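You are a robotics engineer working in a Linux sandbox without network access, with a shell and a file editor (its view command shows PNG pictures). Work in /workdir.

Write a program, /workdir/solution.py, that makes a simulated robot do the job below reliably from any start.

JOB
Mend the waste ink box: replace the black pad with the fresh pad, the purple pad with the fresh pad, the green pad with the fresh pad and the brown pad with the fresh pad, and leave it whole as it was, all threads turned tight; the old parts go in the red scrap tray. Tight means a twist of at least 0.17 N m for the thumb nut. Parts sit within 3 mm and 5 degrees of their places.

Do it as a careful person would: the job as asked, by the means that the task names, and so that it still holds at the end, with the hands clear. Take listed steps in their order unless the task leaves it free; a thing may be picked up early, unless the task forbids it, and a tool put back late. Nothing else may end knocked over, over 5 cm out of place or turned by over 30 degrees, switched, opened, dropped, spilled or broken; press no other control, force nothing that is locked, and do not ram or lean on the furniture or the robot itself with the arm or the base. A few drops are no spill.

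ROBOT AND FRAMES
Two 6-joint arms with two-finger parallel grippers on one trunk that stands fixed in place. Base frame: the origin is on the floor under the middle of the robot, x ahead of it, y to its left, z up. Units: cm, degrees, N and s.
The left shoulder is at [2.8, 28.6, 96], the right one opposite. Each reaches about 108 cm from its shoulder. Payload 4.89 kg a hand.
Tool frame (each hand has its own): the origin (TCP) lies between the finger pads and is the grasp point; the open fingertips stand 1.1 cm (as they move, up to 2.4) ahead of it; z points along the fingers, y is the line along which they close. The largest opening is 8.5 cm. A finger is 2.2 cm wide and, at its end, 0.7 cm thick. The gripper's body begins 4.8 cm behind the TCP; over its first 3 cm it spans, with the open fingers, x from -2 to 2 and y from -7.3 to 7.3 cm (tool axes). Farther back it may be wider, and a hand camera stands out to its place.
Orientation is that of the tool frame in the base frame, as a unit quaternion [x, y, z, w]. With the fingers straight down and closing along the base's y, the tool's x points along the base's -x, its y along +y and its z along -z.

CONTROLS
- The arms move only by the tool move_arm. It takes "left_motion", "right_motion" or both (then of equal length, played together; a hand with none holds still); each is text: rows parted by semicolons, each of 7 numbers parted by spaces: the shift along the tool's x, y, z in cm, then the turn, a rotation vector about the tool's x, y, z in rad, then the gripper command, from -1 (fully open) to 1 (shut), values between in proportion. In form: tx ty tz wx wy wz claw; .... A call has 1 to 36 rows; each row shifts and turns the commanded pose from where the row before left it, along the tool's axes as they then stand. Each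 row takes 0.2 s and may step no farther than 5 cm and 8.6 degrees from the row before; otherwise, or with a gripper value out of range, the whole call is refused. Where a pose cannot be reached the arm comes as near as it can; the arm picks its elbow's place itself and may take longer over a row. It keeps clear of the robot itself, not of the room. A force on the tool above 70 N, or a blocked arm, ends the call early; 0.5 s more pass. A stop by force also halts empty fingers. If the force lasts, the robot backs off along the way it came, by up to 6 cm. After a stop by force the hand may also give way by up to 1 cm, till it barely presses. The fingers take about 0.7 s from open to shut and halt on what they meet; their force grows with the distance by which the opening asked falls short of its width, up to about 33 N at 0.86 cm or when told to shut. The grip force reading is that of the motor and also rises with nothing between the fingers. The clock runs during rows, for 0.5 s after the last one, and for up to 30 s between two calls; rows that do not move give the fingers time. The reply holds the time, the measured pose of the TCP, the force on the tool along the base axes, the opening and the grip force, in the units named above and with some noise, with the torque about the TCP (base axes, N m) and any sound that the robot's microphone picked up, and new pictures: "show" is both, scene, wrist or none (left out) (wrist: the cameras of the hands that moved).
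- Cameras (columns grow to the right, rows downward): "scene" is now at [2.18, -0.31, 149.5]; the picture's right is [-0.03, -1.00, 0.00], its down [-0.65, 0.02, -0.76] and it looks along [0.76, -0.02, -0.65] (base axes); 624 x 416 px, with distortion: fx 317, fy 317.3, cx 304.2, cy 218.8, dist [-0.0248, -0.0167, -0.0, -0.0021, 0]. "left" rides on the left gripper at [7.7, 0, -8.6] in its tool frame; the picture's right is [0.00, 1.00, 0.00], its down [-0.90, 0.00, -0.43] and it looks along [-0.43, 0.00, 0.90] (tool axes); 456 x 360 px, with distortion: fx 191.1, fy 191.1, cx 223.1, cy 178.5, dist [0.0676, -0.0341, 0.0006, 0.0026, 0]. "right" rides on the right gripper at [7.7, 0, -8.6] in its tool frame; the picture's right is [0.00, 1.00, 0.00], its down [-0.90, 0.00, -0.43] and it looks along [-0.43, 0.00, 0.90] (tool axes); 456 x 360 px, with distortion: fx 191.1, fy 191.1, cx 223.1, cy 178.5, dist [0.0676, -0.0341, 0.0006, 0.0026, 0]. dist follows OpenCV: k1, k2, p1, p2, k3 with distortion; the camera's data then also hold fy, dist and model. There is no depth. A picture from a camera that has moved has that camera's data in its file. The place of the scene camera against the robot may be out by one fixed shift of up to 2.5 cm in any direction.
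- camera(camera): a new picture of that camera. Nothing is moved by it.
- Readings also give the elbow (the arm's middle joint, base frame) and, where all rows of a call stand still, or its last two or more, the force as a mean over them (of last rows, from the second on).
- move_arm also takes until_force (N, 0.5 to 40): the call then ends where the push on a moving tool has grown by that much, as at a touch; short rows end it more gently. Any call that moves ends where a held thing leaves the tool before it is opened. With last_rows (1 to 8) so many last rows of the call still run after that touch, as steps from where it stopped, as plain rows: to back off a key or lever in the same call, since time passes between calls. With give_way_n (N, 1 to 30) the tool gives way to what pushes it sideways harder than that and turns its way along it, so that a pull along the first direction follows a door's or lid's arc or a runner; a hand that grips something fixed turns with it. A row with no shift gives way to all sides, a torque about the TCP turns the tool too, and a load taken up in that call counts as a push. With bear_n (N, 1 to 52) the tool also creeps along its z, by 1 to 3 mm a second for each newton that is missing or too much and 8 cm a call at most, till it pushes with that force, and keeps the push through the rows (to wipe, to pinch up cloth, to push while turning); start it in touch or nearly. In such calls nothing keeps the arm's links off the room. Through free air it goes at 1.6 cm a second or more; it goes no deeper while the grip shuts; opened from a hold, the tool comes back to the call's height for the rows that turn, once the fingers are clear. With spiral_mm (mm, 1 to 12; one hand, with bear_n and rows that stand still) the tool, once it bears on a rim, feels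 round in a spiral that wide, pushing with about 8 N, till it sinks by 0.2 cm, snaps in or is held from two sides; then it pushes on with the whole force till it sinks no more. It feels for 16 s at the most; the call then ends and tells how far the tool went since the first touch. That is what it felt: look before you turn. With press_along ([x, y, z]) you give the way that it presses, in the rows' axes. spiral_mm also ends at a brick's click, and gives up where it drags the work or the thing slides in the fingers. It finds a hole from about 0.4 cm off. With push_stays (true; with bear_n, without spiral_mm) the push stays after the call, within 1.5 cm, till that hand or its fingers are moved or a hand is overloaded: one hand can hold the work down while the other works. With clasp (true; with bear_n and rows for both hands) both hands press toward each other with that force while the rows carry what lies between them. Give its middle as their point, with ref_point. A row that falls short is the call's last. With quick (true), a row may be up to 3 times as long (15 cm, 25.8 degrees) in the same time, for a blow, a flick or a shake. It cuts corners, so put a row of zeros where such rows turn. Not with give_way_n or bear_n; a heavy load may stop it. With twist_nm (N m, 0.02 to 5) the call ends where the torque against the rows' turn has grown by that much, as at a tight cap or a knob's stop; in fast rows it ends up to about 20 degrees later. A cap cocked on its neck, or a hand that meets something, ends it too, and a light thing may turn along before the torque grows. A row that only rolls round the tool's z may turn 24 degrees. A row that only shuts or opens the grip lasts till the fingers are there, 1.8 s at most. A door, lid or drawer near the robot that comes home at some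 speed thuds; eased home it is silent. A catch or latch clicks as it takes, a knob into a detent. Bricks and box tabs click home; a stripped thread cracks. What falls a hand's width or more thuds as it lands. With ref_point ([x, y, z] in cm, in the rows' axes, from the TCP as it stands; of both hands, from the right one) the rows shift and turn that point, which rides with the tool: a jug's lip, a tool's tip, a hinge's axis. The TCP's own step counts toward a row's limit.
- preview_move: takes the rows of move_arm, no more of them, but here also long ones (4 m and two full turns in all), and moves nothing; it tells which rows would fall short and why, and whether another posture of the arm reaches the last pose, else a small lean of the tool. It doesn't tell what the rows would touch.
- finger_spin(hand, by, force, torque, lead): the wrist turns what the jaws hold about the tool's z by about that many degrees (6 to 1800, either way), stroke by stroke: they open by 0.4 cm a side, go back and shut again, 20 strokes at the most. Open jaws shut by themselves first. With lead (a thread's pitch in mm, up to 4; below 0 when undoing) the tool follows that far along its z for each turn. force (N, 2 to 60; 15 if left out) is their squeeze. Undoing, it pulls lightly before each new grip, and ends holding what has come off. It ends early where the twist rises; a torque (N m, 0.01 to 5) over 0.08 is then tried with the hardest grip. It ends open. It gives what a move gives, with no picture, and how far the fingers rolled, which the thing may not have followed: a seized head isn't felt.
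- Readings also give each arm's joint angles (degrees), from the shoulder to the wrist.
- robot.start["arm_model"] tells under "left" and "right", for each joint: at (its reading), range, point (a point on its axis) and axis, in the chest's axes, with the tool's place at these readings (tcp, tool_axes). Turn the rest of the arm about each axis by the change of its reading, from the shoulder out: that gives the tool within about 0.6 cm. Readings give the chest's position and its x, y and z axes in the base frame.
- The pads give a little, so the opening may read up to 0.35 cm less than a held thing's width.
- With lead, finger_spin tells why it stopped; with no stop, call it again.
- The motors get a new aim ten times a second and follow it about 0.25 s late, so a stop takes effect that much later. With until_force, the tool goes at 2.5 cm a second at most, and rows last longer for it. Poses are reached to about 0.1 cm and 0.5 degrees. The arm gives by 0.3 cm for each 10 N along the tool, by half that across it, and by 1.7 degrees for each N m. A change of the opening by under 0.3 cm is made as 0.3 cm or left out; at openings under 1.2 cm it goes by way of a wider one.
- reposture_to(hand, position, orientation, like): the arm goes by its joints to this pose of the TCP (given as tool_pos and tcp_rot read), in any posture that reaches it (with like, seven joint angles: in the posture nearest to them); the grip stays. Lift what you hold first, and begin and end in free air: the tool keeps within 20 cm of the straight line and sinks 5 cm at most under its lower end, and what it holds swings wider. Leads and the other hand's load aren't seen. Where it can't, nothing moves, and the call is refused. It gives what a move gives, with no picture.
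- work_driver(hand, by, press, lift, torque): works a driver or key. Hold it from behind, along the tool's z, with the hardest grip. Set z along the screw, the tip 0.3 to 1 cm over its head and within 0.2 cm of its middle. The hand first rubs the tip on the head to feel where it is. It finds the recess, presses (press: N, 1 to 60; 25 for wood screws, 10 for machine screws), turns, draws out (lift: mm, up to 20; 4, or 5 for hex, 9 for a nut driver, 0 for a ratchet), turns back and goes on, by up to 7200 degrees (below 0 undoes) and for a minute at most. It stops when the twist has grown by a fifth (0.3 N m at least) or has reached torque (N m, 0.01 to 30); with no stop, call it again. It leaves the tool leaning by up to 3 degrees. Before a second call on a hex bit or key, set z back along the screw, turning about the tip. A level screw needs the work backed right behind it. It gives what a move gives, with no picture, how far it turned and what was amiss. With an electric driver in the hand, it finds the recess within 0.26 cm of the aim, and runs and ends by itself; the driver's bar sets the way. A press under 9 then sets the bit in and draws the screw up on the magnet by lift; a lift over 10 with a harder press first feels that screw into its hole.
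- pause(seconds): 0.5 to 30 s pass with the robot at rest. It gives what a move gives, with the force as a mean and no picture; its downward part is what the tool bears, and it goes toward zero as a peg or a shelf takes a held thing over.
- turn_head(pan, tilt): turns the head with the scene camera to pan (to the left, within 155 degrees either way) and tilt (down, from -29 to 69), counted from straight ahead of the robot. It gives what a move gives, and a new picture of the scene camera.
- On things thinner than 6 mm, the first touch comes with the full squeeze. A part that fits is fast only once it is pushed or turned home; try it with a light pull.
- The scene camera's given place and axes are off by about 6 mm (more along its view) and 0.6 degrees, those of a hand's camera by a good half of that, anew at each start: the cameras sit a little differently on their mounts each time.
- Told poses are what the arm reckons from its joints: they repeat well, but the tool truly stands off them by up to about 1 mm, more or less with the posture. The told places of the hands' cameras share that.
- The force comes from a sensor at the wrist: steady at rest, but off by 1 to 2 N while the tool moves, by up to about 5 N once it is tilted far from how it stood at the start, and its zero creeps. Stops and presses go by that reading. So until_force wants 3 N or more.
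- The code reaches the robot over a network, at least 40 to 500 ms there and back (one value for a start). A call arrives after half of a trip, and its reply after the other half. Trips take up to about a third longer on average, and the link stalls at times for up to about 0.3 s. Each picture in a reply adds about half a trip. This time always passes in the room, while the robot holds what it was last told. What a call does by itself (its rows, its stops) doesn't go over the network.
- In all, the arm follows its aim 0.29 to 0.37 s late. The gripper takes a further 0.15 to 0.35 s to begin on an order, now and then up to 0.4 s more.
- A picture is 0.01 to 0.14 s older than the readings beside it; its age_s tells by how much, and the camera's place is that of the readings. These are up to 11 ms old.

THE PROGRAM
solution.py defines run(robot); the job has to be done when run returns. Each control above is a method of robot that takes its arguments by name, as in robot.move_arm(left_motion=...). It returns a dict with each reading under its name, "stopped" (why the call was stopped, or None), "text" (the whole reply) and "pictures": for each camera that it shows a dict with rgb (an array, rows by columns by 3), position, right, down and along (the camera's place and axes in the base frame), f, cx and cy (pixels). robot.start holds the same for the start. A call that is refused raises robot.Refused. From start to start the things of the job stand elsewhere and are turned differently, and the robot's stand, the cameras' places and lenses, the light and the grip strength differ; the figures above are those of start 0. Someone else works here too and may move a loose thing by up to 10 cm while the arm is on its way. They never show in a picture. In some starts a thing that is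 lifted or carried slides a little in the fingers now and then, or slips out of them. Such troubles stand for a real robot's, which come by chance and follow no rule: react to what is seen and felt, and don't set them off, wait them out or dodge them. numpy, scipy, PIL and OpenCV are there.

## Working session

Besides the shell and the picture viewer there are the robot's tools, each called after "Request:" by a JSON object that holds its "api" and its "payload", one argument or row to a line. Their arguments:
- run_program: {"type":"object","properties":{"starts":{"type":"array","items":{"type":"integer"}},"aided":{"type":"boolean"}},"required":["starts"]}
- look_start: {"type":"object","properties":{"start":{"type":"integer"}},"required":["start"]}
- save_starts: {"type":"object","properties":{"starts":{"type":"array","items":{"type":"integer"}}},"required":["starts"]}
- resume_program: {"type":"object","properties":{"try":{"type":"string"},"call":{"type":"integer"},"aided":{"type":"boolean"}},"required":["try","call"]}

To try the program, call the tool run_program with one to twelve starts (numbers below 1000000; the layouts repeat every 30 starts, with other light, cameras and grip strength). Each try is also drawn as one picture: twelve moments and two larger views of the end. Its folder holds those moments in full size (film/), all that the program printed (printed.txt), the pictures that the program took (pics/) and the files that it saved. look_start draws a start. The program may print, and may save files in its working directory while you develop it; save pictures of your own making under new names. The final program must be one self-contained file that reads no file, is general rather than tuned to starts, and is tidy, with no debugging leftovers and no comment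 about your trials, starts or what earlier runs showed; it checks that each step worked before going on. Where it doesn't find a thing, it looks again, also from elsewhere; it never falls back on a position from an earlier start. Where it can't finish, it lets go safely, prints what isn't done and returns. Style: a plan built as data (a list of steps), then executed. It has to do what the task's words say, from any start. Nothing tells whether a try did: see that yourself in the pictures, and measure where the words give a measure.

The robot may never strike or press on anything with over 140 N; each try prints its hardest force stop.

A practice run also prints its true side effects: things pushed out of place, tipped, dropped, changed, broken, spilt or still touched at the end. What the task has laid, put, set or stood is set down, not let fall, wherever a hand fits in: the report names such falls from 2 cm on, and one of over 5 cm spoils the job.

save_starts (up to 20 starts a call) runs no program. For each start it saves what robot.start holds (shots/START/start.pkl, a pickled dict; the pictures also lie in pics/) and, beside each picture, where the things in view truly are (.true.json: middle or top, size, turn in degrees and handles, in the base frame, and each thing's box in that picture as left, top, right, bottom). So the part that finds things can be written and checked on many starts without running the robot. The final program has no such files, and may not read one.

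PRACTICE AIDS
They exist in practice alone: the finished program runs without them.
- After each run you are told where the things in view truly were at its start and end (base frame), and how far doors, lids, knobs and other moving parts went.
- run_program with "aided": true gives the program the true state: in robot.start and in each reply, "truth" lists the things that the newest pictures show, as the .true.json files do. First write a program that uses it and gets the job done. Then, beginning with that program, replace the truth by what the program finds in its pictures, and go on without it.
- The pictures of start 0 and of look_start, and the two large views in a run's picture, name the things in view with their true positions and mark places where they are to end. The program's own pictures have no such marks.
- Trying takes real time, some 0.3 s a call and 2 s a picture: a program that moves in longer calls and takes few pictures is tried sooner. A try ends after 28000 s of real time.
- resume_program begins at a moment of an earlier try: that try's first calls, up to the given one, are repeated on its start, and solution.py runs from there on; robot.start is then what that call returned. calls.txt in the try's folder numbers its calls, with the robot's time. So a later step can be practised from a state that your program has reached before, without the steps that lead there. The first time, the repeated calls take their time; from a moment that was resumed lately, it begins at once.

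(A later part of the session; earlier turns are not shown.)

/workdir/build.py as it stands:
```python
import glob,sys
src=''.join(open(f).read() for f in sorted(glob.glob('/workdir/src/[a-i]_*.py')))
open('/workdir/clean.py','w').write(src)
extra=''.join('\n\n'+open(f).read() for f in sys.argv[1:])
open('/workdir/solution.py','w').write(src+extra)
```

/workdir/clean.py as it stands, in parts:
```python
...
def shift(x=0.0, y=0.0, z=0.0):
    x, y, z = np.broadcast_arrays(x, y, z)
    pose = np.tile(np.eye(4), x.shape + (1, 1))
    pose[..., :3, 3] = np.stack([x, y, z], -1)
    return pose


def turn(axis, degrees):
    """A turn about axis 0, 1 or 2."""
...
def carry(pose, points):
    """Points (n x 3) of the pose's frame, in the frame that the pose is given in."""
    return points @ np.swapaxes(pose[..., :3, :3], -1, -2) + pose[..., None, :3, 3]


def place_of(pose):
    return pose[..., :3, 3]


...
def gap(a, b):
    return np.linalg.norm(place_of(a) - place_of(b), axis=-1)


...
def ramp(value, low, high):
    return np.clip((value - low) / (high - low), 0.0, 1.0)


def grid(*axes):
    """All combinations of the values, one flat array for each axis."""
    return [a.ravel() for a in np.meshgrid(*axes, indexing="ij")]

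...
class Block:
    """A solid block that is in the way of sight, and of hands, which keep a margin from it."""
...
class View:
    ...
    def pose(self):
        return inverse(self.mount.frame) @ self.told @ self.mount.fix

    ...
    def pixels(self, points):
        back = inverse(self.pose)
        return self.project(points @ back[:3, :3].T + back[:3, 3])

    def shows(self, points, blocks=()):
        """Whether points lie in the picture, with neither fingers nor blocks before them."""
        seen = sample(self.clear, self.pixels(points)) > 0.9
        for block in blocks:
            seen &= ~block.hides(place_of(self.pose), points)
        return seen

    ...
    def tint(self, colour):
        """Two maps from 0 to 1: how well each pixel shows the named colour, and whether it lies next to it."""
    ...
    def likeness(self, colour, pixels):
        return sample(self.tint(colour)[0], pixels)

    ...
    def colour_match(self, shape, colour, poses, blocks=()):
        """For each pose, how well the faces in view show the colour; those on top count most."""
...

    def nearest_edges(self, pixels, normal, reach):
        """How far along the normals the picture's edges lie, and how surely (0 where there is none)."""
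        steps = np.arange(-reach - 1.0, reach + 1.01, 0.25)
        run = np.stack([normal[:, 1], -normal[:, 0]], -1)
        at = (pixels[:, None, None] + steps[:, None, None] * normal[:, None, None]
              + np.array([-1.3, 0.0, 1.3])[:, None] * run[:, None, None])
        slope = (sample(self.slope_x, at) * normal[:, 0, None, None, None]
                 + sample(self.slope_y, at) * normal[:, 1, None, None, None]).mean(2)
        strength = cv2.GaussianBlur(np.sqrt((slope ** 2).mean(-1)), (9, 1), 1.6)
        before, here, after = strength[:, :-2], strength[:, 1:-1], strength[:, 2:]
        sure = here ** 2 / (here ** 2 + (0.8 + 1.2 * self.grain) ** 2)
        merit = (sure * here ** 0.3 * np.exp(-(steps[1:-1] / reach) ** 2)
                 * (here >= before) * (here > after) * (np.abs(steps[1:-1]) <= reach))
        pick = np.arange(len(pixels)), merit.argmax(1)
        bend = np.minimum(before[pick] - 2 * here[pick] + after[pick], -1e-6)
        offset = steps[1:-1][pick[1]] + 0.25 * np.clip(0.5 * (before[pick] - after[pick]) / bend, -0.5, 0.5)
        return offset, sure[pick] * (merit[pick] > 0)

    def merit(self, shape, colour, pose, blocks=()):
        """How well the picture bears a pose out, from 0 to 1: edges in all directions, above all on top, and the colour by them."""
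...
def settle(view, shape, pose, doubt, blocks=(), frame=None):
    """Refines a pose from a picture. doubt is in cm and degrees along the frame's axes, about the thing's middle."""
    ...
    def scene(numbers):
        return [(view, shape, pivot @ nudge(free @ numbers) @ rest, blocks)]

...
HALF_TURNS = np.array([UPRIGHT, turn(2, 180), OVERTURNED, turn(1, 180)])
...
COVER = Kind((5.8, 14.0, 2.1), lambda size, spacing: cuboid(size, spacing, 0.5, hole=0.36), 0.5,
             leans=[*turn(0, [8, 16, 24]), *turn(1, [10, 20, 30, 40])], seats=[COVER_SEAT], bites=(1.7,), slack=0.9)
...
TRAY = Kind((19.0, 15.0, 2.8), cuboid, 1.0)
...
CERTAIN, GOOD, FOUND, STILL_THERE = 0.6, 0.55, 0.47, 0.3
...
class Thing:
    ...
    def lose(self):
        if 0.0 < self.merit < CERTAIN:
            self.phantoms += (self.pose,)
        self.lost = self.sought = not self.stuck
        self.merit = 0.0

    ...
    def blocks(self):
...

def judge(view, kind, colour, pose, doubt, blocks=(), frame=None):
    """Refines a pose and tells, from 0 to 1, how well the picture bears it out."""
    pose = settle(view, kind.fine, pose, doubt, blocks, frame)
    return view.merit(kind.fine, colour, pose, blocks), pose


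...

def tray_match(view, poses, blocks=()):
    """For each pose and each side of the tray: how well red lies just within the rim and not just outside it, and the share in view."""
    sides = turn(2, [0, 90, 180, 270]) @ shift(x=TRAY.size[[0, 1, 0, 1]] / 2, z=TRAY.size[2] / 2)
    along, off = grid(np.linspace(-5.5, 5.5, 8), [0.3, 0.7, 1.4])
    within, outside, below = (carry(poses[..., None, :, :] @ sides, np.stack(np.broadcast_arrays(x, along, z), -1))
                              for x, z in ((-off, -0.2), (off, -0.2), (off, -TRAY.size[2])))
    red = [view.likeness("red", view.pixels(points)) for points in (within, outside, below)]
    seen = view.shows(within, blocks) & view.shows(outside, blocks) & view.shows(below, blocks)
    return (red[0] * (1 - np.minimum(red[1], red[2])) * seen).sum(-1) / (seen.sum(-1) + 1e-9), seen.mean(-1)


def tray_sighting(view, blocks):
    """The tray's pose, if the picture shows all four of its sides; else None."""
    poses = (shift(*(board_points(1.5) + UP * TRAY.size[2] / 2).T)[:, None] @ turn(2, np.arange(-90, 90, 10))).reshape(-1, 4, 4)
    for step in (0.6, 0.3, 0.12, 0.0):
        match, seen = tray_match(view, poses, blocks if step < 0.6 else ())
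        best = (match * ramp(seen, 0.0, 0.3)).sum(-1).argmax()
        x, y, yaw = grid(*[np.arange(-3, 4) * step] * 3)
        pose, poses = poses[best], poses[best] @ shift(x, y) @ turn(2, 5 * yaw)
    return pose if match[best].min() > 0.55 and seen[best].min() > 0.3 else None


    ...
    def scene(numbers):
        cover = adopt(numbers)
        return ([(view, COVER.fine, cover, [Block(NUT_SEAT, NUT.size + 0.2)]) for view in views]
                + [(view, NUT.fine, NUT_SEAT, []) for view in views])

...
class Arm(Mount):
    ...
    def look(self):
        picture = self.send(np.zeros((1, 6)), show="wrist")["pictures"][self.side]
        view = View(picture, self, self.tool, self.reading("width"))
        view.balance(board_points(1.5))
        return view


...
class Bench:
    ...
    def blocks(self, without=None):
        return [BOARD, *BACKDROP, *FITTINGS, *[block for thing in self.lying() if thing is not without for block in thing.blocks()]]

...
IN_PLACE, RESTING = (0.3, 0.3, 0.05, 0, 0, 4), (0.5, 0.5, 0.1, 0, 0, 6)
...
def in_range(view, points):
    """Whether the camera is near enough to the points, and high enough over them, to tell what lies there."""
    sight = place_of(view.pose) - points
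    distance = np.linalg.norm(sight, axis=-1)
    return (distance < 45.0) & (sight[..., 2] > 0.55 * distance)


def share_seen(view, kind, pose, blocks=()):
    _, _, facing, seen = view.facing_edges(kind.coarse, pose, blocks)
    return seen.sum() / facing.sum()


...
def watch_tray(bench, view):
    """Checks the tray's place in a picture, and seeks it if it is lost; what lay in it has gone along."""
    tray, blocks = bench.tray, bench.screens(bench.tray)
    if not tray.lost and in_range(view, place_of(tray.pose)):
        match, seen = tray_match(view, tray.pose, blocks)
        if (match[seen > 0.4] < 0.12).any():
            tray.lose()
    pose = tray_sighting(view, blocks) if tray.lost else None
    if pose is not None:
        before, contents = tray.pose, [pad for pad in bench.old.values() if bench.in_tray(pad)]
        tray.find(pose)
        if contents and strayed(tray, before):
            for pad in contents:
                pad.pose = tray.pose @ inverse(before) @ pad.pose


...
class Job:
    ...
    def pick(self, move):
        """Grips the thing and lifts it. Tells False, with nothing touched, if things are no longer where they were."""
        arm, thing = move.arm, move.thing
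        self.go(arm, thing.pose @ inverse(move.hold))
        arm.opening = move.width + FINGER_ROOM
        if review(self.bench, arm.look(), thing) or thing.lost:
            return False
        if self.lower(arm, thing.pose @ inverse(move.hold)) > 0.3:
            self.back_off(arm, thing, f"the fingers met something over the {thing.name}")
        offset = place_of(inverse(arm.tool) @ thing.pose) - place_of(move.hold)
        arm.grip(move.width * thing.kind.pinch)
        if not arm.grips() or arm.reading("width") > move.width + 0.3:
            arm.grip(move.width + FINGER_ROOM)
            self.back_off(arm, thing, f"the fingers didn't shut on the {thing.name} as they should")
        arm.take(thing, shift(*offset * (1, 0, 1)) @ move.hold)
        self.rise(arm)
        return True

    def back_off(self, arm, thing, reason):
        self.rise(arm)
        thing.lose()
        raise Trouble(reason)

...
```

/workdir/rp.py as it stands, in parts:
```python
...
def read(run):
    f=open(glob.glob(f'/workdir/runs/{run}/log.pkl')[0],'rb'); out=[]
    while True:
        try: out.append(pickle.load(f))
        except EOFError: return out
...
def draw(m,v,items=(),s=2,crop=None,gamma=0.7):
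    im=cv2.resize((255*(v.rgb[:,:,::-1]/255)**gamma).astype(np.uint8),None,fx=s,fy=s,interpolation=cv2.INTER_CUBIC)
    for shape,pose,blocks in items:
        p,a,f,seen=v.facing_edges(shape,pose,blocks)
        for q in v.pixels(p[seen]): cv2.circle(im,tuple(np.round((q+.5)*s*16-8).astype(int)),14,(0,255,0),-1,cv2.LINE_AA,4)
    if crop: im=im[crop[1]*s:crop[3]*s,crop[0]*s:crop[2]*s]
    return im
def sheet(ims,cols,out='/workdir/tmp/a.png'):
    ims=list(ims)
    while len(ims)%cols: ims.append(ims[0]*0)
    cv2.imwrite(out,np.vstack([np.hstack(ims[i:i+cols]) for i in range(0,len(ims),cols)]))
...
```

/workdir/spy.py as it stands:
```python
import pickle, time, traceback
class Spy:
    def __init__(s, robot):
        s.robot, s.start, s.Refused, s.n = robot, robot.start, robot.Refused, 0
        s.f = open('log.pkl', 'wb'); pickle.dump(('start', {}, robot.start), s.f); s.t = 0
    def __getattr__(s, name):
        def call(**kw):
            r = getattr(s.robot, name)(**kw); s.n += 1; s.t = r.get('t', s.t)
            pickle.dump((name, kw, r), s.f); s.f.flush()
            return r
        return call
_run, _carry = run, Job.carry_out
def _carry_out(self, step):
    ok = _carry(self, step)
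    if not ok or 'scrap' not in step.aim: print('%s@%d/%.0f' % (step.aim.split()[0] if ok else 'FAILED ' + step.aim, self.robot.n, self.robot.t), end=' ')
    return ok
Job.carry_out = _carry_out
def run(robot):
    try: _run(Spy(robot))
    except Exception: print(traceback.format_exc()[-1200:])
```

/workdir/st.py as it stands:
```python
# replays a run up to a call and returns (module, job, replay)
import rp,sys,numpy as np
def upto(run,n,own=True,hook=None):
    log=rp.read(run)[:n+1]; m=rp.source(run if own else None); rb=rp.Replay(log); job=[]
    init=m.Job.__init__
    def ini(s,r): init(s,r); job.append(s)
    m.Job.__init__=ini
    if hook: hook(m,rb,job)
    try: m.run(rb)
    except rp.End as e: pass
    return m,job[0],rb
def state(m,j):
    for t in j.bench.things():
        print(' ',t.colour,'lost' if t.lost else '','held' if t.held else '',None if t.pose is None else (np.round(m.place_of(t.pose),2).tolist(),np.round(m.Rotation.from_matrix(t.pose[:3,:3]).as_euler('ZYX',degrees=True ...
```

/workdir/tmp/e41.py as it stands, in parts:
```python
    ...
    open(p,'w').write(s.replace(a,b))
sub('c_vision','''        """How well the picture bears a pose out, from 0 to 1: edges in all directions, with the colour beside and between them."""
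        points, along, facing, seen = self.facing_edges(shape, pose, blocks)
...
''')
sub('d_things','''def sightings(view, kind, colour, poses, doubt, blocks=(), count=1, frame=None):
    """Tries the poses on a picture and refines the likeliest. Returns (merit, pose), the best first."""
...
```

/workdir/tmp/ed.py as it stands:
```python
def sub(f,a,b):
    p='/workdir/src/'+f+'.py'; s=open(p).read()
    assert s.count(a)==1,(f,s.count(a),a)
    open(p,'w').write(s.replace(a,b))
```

View /workdir/tmp/a.png

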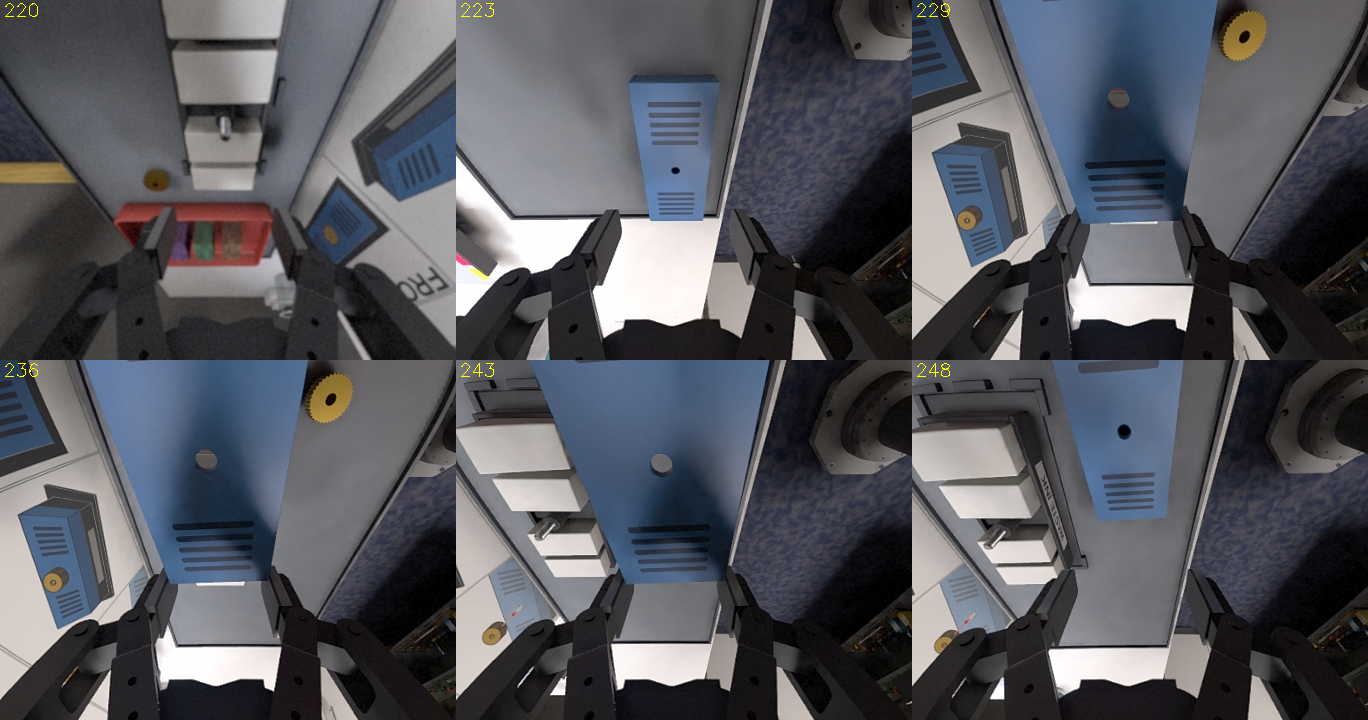

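```bash
cd /workdir; export OMP_NUM_THREADS=1 OPENBLAS_NUM_THREADS=1; timeout 500 python3 ds2.py $(ls runs | grep ^019_) 2>&1 | tail -12; cat > ev11.py <<'E'
# how well a load's true pose is told from shifted ones, in the hand's picture
import pickle,numpy as np,glob,sys,time
from clean import *
from ev import scene
D=(0,-8,-6,-4,-3,-2,-1.2,1.2,2,3,4,6,8)
def one(f):
    out=[]
    for e in pickle.load(open(f,'rb')):
        if not e['loaded']: continue
        v,B,things,load,extra=scene(e); T=e['tool']
        t=min(things,key=lambda t:gap(t.pose,T))
        if gap(t.pose,T)>4.5 or t.tilt>3: continue
        bl=B.blocks(t); way=T[:3,0]*(1,1,0); way/=np.linalg.norm(way); ms=[]
        for d in D:
            m,p=judge(v,t.kind,t.colour,shift(*way*d)@t.pose,IN_PLACE,bl); ms.append((m,gap(p,t.pose),v.colour_match(t.kind.fine,t.colour,shift(*way*d)@t.pose,bl)))
        out.append(dict(run=e['run'],n=e['n'],c=t.colour,ms=np.array(ms),share=share_seen(v,t.kind,t.pose,bl),w=e['width']))
    return out
if __name__=='__main__':
    from multiprocessing import Pool
    R=sum(Pool(2).map(one,sorted(glob.glob('tmp/ds_019*')+glob.glob('tmp/ds_014*')+glob.glob('tmp/ds_015*')),1),[]); pickle.dump(R,open('tmp/ev11.pkl','wb'))
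    for c in('white','black','purple','green','brown','yellow','blue'):
        X=[x for x in R if x['c']==c]; M=np.array([x['ms'] for x in X])
        print(c,len(X),'share',np.percentile([x['share'] for x in X],[0,50]).round(2),'true p0/2/10/50',np.percentile(M[:,0,0],[0,2,10,50]).round(2),'err p50/100',np.percentile(M[:,0,1],[50,100]).round(2),'hue p0/10',np.percentile(M[:,0,2],[0,10]).round(2))
        print('   wrong max',[(d,round(float((M[:,i,0]*(M[:,i,1]>0.6)).max()),2)) for i,d in enumerate(D)][1:])
E
timeout 400 python3 ev11.py
```

```text
019_start30 41 [86.6  -3.13 74.55] [86.64 -3.1  74.55]
019_start32 43 [86.64  1.94 74.53] [86.57  1.92 74.53]
019_start35 40 [86.68 -2.94 74.55] [86.66 -2.98 74.55]
019_start37 45 [76.67  2.02 74.53] [76.67  1.88 74.53]
019_start38 39 [81.65 -3.07 74.64] [81.68 -3.06 74.64]
019_start40 39 [86.52 -7.93 74.5 ] [86.64 -8.07 74.5 ]
019_start31 41 [ 81.58 -12.95  74.53] [ 81.58 -13.    74.53]
019_start33 39 [81.69 -8.   74.46] [81.77 -7.94 74.46]
019_start34 40 [ 76.52 -12.92  74.56] [ 76.61 -12.88  74.56]
019_start36 55 [86.58 -2.95 74.5 ] [86.66 -3.02 74.5 ]
019_start39 42 [86.65  1.95 74.56] [86.65  1.97 74.56]
019_start41 45 [81.65 -3.08 74.54] [81.7  -3.01 74.54]
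white 133 share [0.41 0.56] true p0/2/10/50 [0.03 0.09 0.12 0.26] err p50/100 [0.11 0.29] hue p0/10 [0.06 0.21]
   wrong max [(-8, 0.47), (-6, 0.41), (-4, 0.5), (-3, 0.34), (-2, 0.28), (-1.2, 0.35), (1.2, 0.23), (2, 0.26), (3, 0.23), (4, 0.18), (6, 0.22), (8, 0.46)]
black 29 share [0.56 0.62] true p0/2/10/50 [0.11 0.14 0.2  0.3 ] err p50/100 [0.23 0.35] hue p0/10 [0.7  0.73]
   wrong max [(-8, 0.08), (-6, 0.08), (-4, 0.08), (-3, 0.1), (-2, 0.25), (-1.2, 0.16), (1.2, 0.1), (2, 0.14), (3, 0.2), (4, 0.05), (6, 0.1), (8, 0.28)]
purple 31 share [0.56 0.62] true p0/2/10/50 [0.26 0.27 0.34 0.47] err p50/100 [0.21 0.32] hue p0/10 [0.77 0.84]
   wrong max [(-8, 0.06), (-6, 0.06), (-4, 0.05), (-3, 0.06), (-2, 0.14), (-1.2, 0.26), (1.2, 0.14), (2, 0.17), (3, 0.18), (4, 0.07), (6, 0.05), (8, 0.03)]
green 34 share [0.56 0.59] true p0/2/10/50 [0.08 0.12 0.31 0.48] err p50/100 [0.23 0.33] hue p0/10 [0.06 0.64]
   wrong max [(-8, 0.05), (-6, 0.06), (-4, 0.06), (-3, 0.07), (-2, 0.15), (-1.2, 0.18), (1.2, 0.11), (2, 0.19), (3, 0.14), (4, 0.05), (6, 0.05), (8, 0.05)]
brown 30 share [0.56 0.59] true p0/2/10/50 [0.07 0.11 0.31 0.43] err p50/100 [0.23 0.31] hue p0/10 [0.03 0.57]
   wrong max [(-8, 0.04), (-6, 0.05), (-4, 0.08), (-3, 0.08), (-2, 0.18), (-1.2, 0.19), (1.2, 0.19), (2, 0.23), (3, 0.15), (4, 0.09), (6, 0.04), (8, 0.05)]
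yellow 62 share [0.59 0.65] true p0/2/10/50 [0.38 0.51 0.6  0.68] err p50/100 [0.11 0.2 ] hue p0/10 [0.72 0.95]
   wrong max [(-8, 0.05), (-6, 0.04), (-4, 0.05), (-3, 0.06), (-2, 0.09), (-1.2, 0.21), (1.2, 0.25), (2, 0.09), (3, 0.03), (4, 0.03), (6, 0.03), (8, 0.02)]
blue 63 share [0.68 0.88] true p0/2/10/50 [0.45 0.55 0.6  0.76] err p50/100 [0.1  0.19] hue p0/10 [0.43 0.69]
   wrong max [(-8, 0.35), (-6, 0.44), (-4, 0.59), (-3, 0.65), (-2, 0.58), (-1.2, 0.62), (1.2, 0.52), (2, 0.6), (3, 0.57), (4, 0.58), (6, 0.35), (8, 0.26)]
```

```bash
cd /workdir; export OMP_NUM_THREADS=1 OPENBLAS_NUM_THREADS=1; cat > nat.py <<'E'
# natural troubles straight from the logs: things moved by the other person, and slides in the fingers
import rp,sys,glob,numpy as np
from scipy.spatial.transform import Rotation as R
def go(run):
    log=rp.read(run); prev=None; out=[]; first=None
    for i,(nm,k,r) in enumerate(log):
        if nm!='move_arm' or 'truth' not in r: continue
        h='left' if 'left_motion' in k else 'right'; P=np.array(r[h+'_tool_pos']); M=R.from_quat(r[h+'_tcp_rot']).as_matrix()
        T=[t for t in r['truth'] if t['name'].endswith((' pad','cover','nut','scrap tray')) and t['name']!='red scrap tray' and 'yaw' in t]
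        held=r[h+'_grasp_force']>2; cur={}
        if prev is not None and not held and not prev[1]:
            for nme in {t['name'] for t in T}:
                a=[np.array(t['centre']) for t in prev[0] if t['name']==nme]; b=[np.array(t['centre']) for t in T if t['name']==nme]
                gone=[x for x in a if min(np.linalg.norm(x-y) for y in b)>1.0]; new=[y for y in b if a and min(np.linalg.norm(x-y) for x in a)>1.0]
                if len(gone)==1 and len(new)==1 and len(a)==len(b) and abs(gone[0][2]-new[0][2])<0.3 and not r.get('pictures'): out.append('%d MOVED %s %.1f (tcp %.1f->%.1f)'%(i,nme,np.linalg.norm(gone[0]-new[0]),np.linalg.norm(prev[2]-gone[0]),np.linalg.norm(P-gone[0])))
        if held and T:
            t=min(T,key=lambda t:np.linalg.norm(np.array(t['centre'])-P)); d=(np.array(t['centre'])-P)@M
            if np.linalg.norm(d)<9 and abs(M[2,2])>0.9:
                if first is None or first[0]!=t['name']: first=[t['name'],d,t['tilt']]
                elif r.get('pictures') and (np.linalg.norm(d-first[1])>0.4 or abs(t['tilt']-first[2])>6): out.append('%d SLID %s %s tilt %d->%d'%(i,t['name'],np.round(d-first[1],1).tolist(),first[2],t['tilt']))
        else: first=None
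        if 'left the' in (r.get('stopped') or '') or 'held thing' in (r.get('stopped') or ''): out.append('%d DROP'%i)
        prev=(T,held,P)
    return out
for run in sys.argv[1:]:
    for d in sorted(glob.glob('runs/%s*'%run)):
        try: e=go(d[5:])
        except Exception as x: e=[repr(x)]
        if e: print(d[5:],'; '.join(e))
E
python3 nat.py 013 014 019
```

```text
013_start11 205 SLID brown pad [-0.1, 0.0, -0.0] tilt 0->8; 207 SLID brown pad [-0.1, 0.0, 0.0] tilt 0->8
013_start4 121 SLID box cover [0.1, 0.0, 0.5] tilt 0->1
013_start6 115 MOVED fresh pad 7.1 (tcp 12.8->19.5); 168 SLID fresh pad [0.1, 0.0, 0.5] tilt 0->0; 209 SLID fresh pad [0.0, 0.0, 1.2] tilt 0->0; 211 SLID fresh pad [0.0, 0.1, 1.2] tilt 0->1; 217 SLID fresh pad [-0.0, 0.0, 1.1] tilt 0->2; 223 SLID fresh pad [0.0, 0.1, 1.1] tilt 0->0; 225 SLID fresh pad [-0.0, 0.1, 1.1] tilt 0->0
013_start9 483 DROP; 675 DROP
014_start18 84 DROP; 122 SLID fresh pad [0.1, 0.0, 0.4] tilt 0->1; 374 DROP
014_start2 150 DROP; 186 DROP
014_start4 151 DROP; 174 SLID green pad [-0.1, 0.1, 0.5] tilt 0->2; 176 SLID green pad [-0.1, 0.0, 0.5] tilt 0->2
014_start9 208 SLID fresh pad [0.1, -0.0, 0.4] tilt 0->1
019_start30 121 MOVED fresh pad 6.3 (tcp 25.9->7.5)
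019_start31 174 MOVED fresh pad 8.3 (tcp 7.4->2.8)
019_start35 119 MOVED fresh pad 5.6 (tcp 20.7->7.6)
019_start36 225 MOVED box cover 7.8 (tcp 7.8->1.6); 274 SLID box cover [-0.1, -0.0, -0.1] tilt 11->2
```

```bash
cd /workdir; export OMP_NUM_THREADS=1 OPENBLAS_NUM_THREADS=1; cat tmp/ed.py - > tmp/e43.py <<'E'
sub('d_things','''def tray_match(view, poses, blocks=()):
    """For each pose and each side of the tray: how well red lies just within the rim and not just outside it, and the share in view."""
    sides = turn(2, [0, 90, 180, 270]) @ shift(x=TRAY.size[[0, 1, 0, 1]] / 2, z=TRAY.size[2] / 2)
    along, off = grid(np.linspace(-5.5, 5.5, 8), [0.3, 0.7, 1.4])
    within, outside, below = (carry(poses[..., None, :, :] @ sides, np.stack(np.broadcast_arrays(x, along, z), -1))
                              for x, z in ((-off, -0.2), (off, -0.2), (off, -TRAY.size[2])))
    red = [view.likeness("red", view.pixels(points)) for points in (within, outside, below)]
    seen = view.shows(within, blocks) & view.shows(outside, blocks) & view.shows(below, blocks)
    return (red[0] * (1 - np.minimum(red[1], red[2])) * seen).sum(-1) / (seen.sum(-1) + 1e-9), seen.mean(-1)


''','')
sub('d_things','''        match, seen = tray_match(view, poses, blocks if step < 0.6 else ())
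''','''        match, seen = view.rim_match(TRAY.size, "red", poses, blocks if step < 0.6 else ())
''')
sub('c_vision','''    def nearest_edges(self, pixels, normal, reach):
''','''    def rim_match(self, size, colour, poses, blocks=()):
        """For each pose and each side of a block: how well the colour ends at its rim, and the share of that side in view."""
        sides = turn(2, [0, 90, 180, 270]) @ shift(x=size[[0, 1, 0, 1]] / 2, z=size[2] / 2)
        share, off = grid(np.linspace(-0.32, 0.32, 8), [0.3, 0.7, 1.4])
        along = np.outer(size[[1, 0, 1, 0]], share)
        within, outside, below = (carry(poses[..., None, :, :] @ sides, np.stack(np.broadcast_arrays(x, along, z), -1))
                                  for x, z in ((-off, -0.2), (off, -0.2), (off, -size[2])))
        shown = [self.likeness(colour, self.pixels(points)) for points in (within, outside, below)]
        seen = self.shows(within, blocks) & self.shows(outside, blocks) & self.shows(below, blocks)
        return (shown[0] * (1 - np.minimum(shown[1], shown[2])) * seen).sum(-1) / (seen.sum(-1) + 1e-9), seen.mean(-1)

    def misses_rim(self, size, colour, pose, blocks=()):
        """Whether a side of the block that ought to be in view isn't there."""
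        match, seen = self.rim_match(size, colour, pose, blocks)
        return (match[seen > 0.4] < 0.12).any()

    def nearest_edges(self, pixels, normal, reach):
''')
sub('g_watch','''    if not tray.lost and in_range(view, place_of(tray.pose)):
        match, seen = tray_match(view, tray.pose, blocks)
        if (match[seen > 0.4] < 0.12).any():
            tray.lose()
''','''    if not tray.lost and in_range(view, place_of(tray.pose)) and view.misses_rim(TRAY.size, tray.colour, tray.pose, blocks):
        tray.lose()
''')
E
python3 tmp/e43.py && python3 build.py spy.py && cat > ev12.py <<'E'
import pickle,numpy as np,glob,sys,time
from clean import *
from ev import scene
D=(0,-8,-6,-4,-3,-2,2,3,4,6,8)
def one(f):
    out=[]
    for e in pickle.load(open(f,'rb')):
        v,B,things,load,extra=scene(e); T=e['tool']
        near=min(things,key=lambda t:gap(t.pose,T))
        for t in things:
            if t.kind not in(COVER,TRAY) or t.tilt>3 or not in_range(v,place_of(t.pose)): continue
            bl=B.blocks(t)+([Block(near.pose,near.kind.size+0.6)] if e['loaded'] and near is not t else [])
            ms=[]
            for d in D:
                m,s=v.rim_match(t.kind.size,t.colour,t.pose@shift(y=d),bl); ms.append(np.append(m[s>0.4],1).min())
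            out.append(dict(run=e['run'],n=e['n'],c=t.colour,held=e['loaded'] and near is t,ms=ms,share=share_seen(v,t.kind,t.pose,bl)))
    return out
if __name__=='__main__':
    from multiprocessing import Pool
    R=sum(Pool(2).map(one,sorted(glob.glob('tmp/ds_019*')+glob.glob('tmp/ds_014*')+glob.glob('tmp/ds_015*')),1),[])
    for c,h in(('red',0),('blue',0),('blue',1)):
        X=[x for x in R if x['c']==c and x['held']==h and (c=='red' or x['share']>0.55)]; M=np.array([x['ms'] for x in X])
        print(c,h,len(X),'true p0/.5/2/10/50',np.percentile(M[:,0],[0,.5,2,10,50]).round(2),'caught',[(d,round((M[:,i]<0.12).mean(),2)) for i,d in enumerate(D)])
        print([(x['run'],x['n'],round(x['ms'][0],2)) for x in X if x['ms'][0]<0.2][:12])
E
timeout 500 python3 ev12.py
```

```text
red 0 1077 true p0/.5/2/10/50 [0.49 0.55 0.62 0.7  0.96] caught [(0, np.float64(0.0)), (-8, np.float64(0.43)), (-6, np.float64(0.51)), (-4, np.float64(0.53)), (-3, np.float64(0.62)), (-2, np.float64(0.6)), (2, np.float64(0.56)), (3, np.float64(0.73)), (4, np.float64(0.73)), (6, np.float64(0.41)), (8, np.float64(0.48))]
[]
blue 0 812 true p0/.5/2/10/50 [0.   0.1  0.22 0.53 0.86] caught [(0, np.float64(0.01)), (-8, np.float64(0.84)), (-6, np.float64(0.66)), (-4, np.float64(0.81)), (-3, np.float64(0.84)), (-2, np.float64(0.79)), (2, np.float64(0.85)), (3, np.float64(0.85)), (4, np.float64(0.82)), (6, np.float64(0.76)), (8, np.float64(0.77))]
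[('014_start15', 133, np.float64(0.12)), ('014_start15', 152, np.float64(0.12)), ('014_start15', 157, np.float64(0.1)), ('014_start15', 159, np.float64(0.11)), ('014_start15', 178, np.float64(0.05)), ('014_start15', 183, np.float64(0.12)), ('014_start15', 204, np.float64(0.18)), ('014_start15', 209, np.float64(0.17)), ('014_start17', 189, np.float64(0.13)), ('014_start4', 133, np.float64(0.2)), ('014_start4', 168, np.float64(0.0)), ('014_start4', 189, np.float64(0.03))]
blue 1 63 true p0/.5/2/10/50 [0.24 0.3  0.44 0.59 0.74] caught [(0, np.float64(0.0)), (-8, np.float64(0.75)), (-6, np.float64(0.75)), (-4, np.float64(0.78)), (-3, np.float64(0.75)), (-2, np.float64(0.89)), (2, np.float64(0.62)), (3, np.float64(0.49)), (4, np.float64(0.56)), (6, np.float64(0.6)), (8, np.float64(0.71))]
[]
```

```bash
cd /workdir; export OMP_NUM_THREADS=1 OPENBLAS_NUM_THREADS=1; python3 - <<'E'
import pickle,numpy as np,glob,cv2,rp,clean
from clean import *
from ev import scene
ims=[]
def show(e,d=0):
    v,B,things,load,extra=scene(e); t=[t for t in things if t.kind is COVER][0]; bl=B.blocks(t)
    m,s=v.rim_match(COVER.size,'blue',t.pose@shift(y=d),bl); print(e['run'],e['n'],d,m.round(2),s.round(2))
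    ims.append(rp.draw(clean,v,[(COVER.fine,t.pose@shift(y=d),bl)],s=1)); ims.append(np.dstack([v.tint('blue')[0]*255]*3).astype(np.uint8))
for run,n in(('014_start15',178),('014_start4',168),('014_start15',157)):
    show([e for e in pickle.load(open(f'tmp/ds_{run}.pkl','rb')) if e['n']==n][0])
c=0
for f in sorted(glob.glob('tmp/ds_019*')):
    for e in pickle.load(open(f,'rb')):
        if e['loaded'] and 5.5<e['width']<6 and c<3:
            v,B,things,load,extra=scene(e); t=[t for t in things if t.kind is COVER][0]
            if not v.misses_rim(COVER.size,'blue',t.pose@shift(y=4),B.blocks(t)): show(e,4); c+=1; break
rp.sheet(ims,4)
E
```

```text
014_start15 178 0 [0.43 0.05 0.41 0.9 ] [1.   0.96 1.   1.  ]
014_start4 168 0 [0.49 0.   0.45 1.  ] [1.   0.96 1.   0.67]
014_start15 157 0 [0.85 0.1  0.63 0.  ] [1. 1. 1. 0.]
019_start32 100 4 [1.   0.   1.   0.19] [0.17 0.   0.21 1.  ]
019_start33 98 4 [1.   0.   0.76 0.58] [0.21 0.   0.25 1.  ]
019_start34 100 4 [1.   0.   0.66 0.39] [0.25 0.   0.38 1.  ]
```

View /workdir/tmp/a.png

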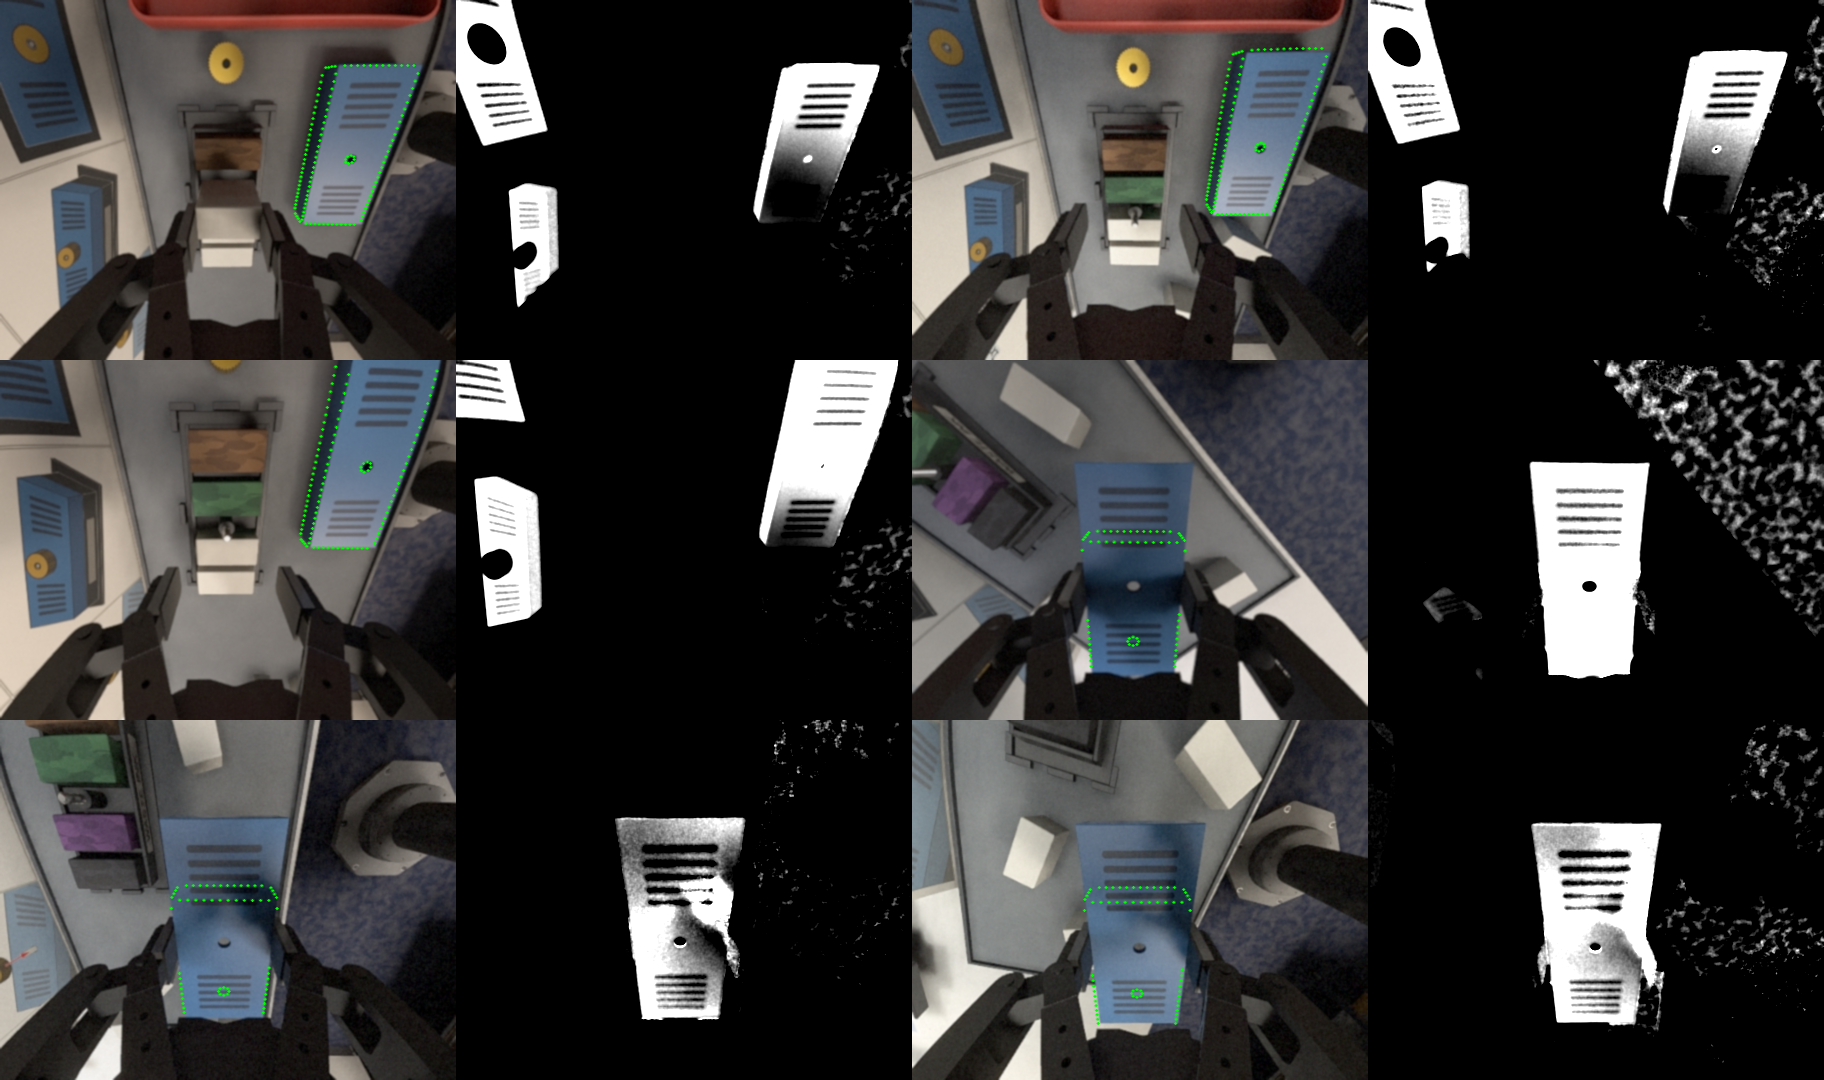

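```bash
cd /workdir; export OMP_NUM_THREADS=1 OPENBLAS_NUM_THREADS=1; cp src_019/*.py src/; cat tmp/ed.py - > tmp/e44.py <<'E'
sub('d_things','''def judge(view, kind, colour, pose, doubt, blocks=(), frame=None):
    """Refines a pose and tells, from 0 to 1, how well the picture bears it out."""
    pose = settle(view, kind.fine, pose, doubt, blocks, frame)
    return view.merit(kind.fine, colour, pose, blocks), pose
''','''def overhang(view, colour, pose, blocks):
    """How surely the cover's colour goes on past one of its ends in this pose: a slot in it can be mistaken for an end."""
    across, past = grid([-2.3, 0.0, 2.3], np.arange(0.7, 2.0, 0.3))
    beyond = np.stack([across, COVER.size[1] / 2 + past, 0 * past], -1)
    points = carry(pose @ HALF_TURNS[:2, None] @ shift(z=[-COVER.size[2] / 2, COVER.size[2] / 2]), beyond)
    return ramp((view.likeness(colour, view.pixels(points)) * view.shows(points, blocks)).min(1).mean(-1).max(), 0.15, 0.45)


def judge(view, kind, colour, pose, doubt, blocks=(), frame=None):
    """Refines a pose and tells, from 0 to 1, how well the picture bears it out."""
    pose = settle(view, kind.fine, pose, doubt, blocks, frame)
    trust = 1 - 0.7 * overhang(view, colour, pose, blocks) if kind is COVER else 1.0
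    return trust * view.merit(kind.fine, colour, pose, blocks), pose
''')
sub('h_job','''            self.back_off(arm, thing, f"the fingers met something over the {thing.name}")
''','''            self.back_off(arm, thing, f"the fingers met something over the {thing.name}")
        # The cover is so long that the fingers would shut on it just as well if it had been shifted meanwhile.
        if thing.kind is COVER and judge(arm.look(), COVER, thing.colour, thing.pose, IN_PLACE, self.bench.blocks(thing))[0] < STILL_THERE:
            self.back_off(arm, thing, f"the {thing.name} is no longer where it was")
''')
E
python3 tmp/e44.py && python3 build.py spy.py && cat > ev12.py <<'E'
import pickle,numpy as np,glob,sys,time
from clean import *
from ev import scene
D=(0,-8,-6,-4,-2,2,4,6,8)
def one(f):
    out=[]
    for e in pickle.load(open(f,'rb')):
        v,B,things,load,extra=scene(e); T=e['tool']
        near=min(things,key=lambda t:gap(t.pose,T))
        for t in things:
            if t.kind is not COVER or t.tilt>3 or not in_range(v,place_of(t.pose)): continue
            bl=B.blocks(t)+([Block(near.pose,near.kind.size+0.6)] if e['loaded'] and near is not t else [])
            held=e['loaded'] and near is t
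            if share_seen(v,t.kind,t.pose,bl)<0.6 or (not held and e['n']%2): continue
            ms=[judge(v,COVER,'blue',t.pose@shift(y=d),IN_PLACE,bl)[0] for d in D]
            out.append(dict(run=e['run'],n=e['n'],c=t.colour,held=held,ms=ms,over=overhang(v,'blue',t.pose,bl)))
    return out
if __name__=='__main__':
    from multiprocessing import Pool
    R=sum(Pool(2).map(one,sorted(glob.glob('tmp/ds_019*')+glob.glob('tmp/ds_014*')+glob.glob('tmp/ds_015*')),1),[])
    for h in(0,1):
        X=[x for x in R if x['held']==h]; M=np.array([x['ms'] for x in X])
        print(h,len(X),'true p0/.5/2/10/50',np.percentile(M[:,0],[0,.5,2,10,50]).round(2),'over max',max(x['over'] for x in X))
        print('  wrong p50/90/100',[(d,np.percentile(M[:,i],[50,90,100]).round(2).tolist()) for i,d in enumerate(D)][1:])
        print([(x['run'],x['n'],round(x['ms'][0],2),round(x['over'],2)) for x in X if x['ms'][0]<0.4 or x['over']>0][:12])
E
timeout 560 python3 ev12.py
```

```text
0 309 true p0/.5/2/10/50 [0.44 0.5  0.56 0.7  0.84] over max 0.0
  wrong p50/90/100 [(-8, [0.05, 0.08, 0.27]), (-6, [0.09, 0.23, 0.36]), (-4, [0.16, 0.36, 0.62]), (-2, [0.16, 0.43, 0.64]), (2, [0.16, 0.4, 0.79]), (4, [0.16, 0.31, 0.77]), (6, [0.09, 0.2, 0.45]), (8, [0.05, 0.09, 0.29])]
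[]
1 63 true p0/.5/2/10/50 [0.45 0.48 0.55 0.6  0.76] over max 0.0
  wrong p50/90/100 [(-8, [0.07, 0.11, 0.13]), (-6, [0.08, 0.11, 0.16]), (-4, [0.13, 0.16, 0.18]), (-2, [0.12, 0.14, 0.18]), (2, [0.12, 0.15, 0.18]), (4, [0.14, 0.16, 0.31]), (6, [0.09, 0.13, 0.19]), (8, [0.07, 0.1, 0.23])]
[]
```

```bash
cd /workdir; python3 build.py stress.py spy.py; cp -r src src_020
```

```text
(no output)
```

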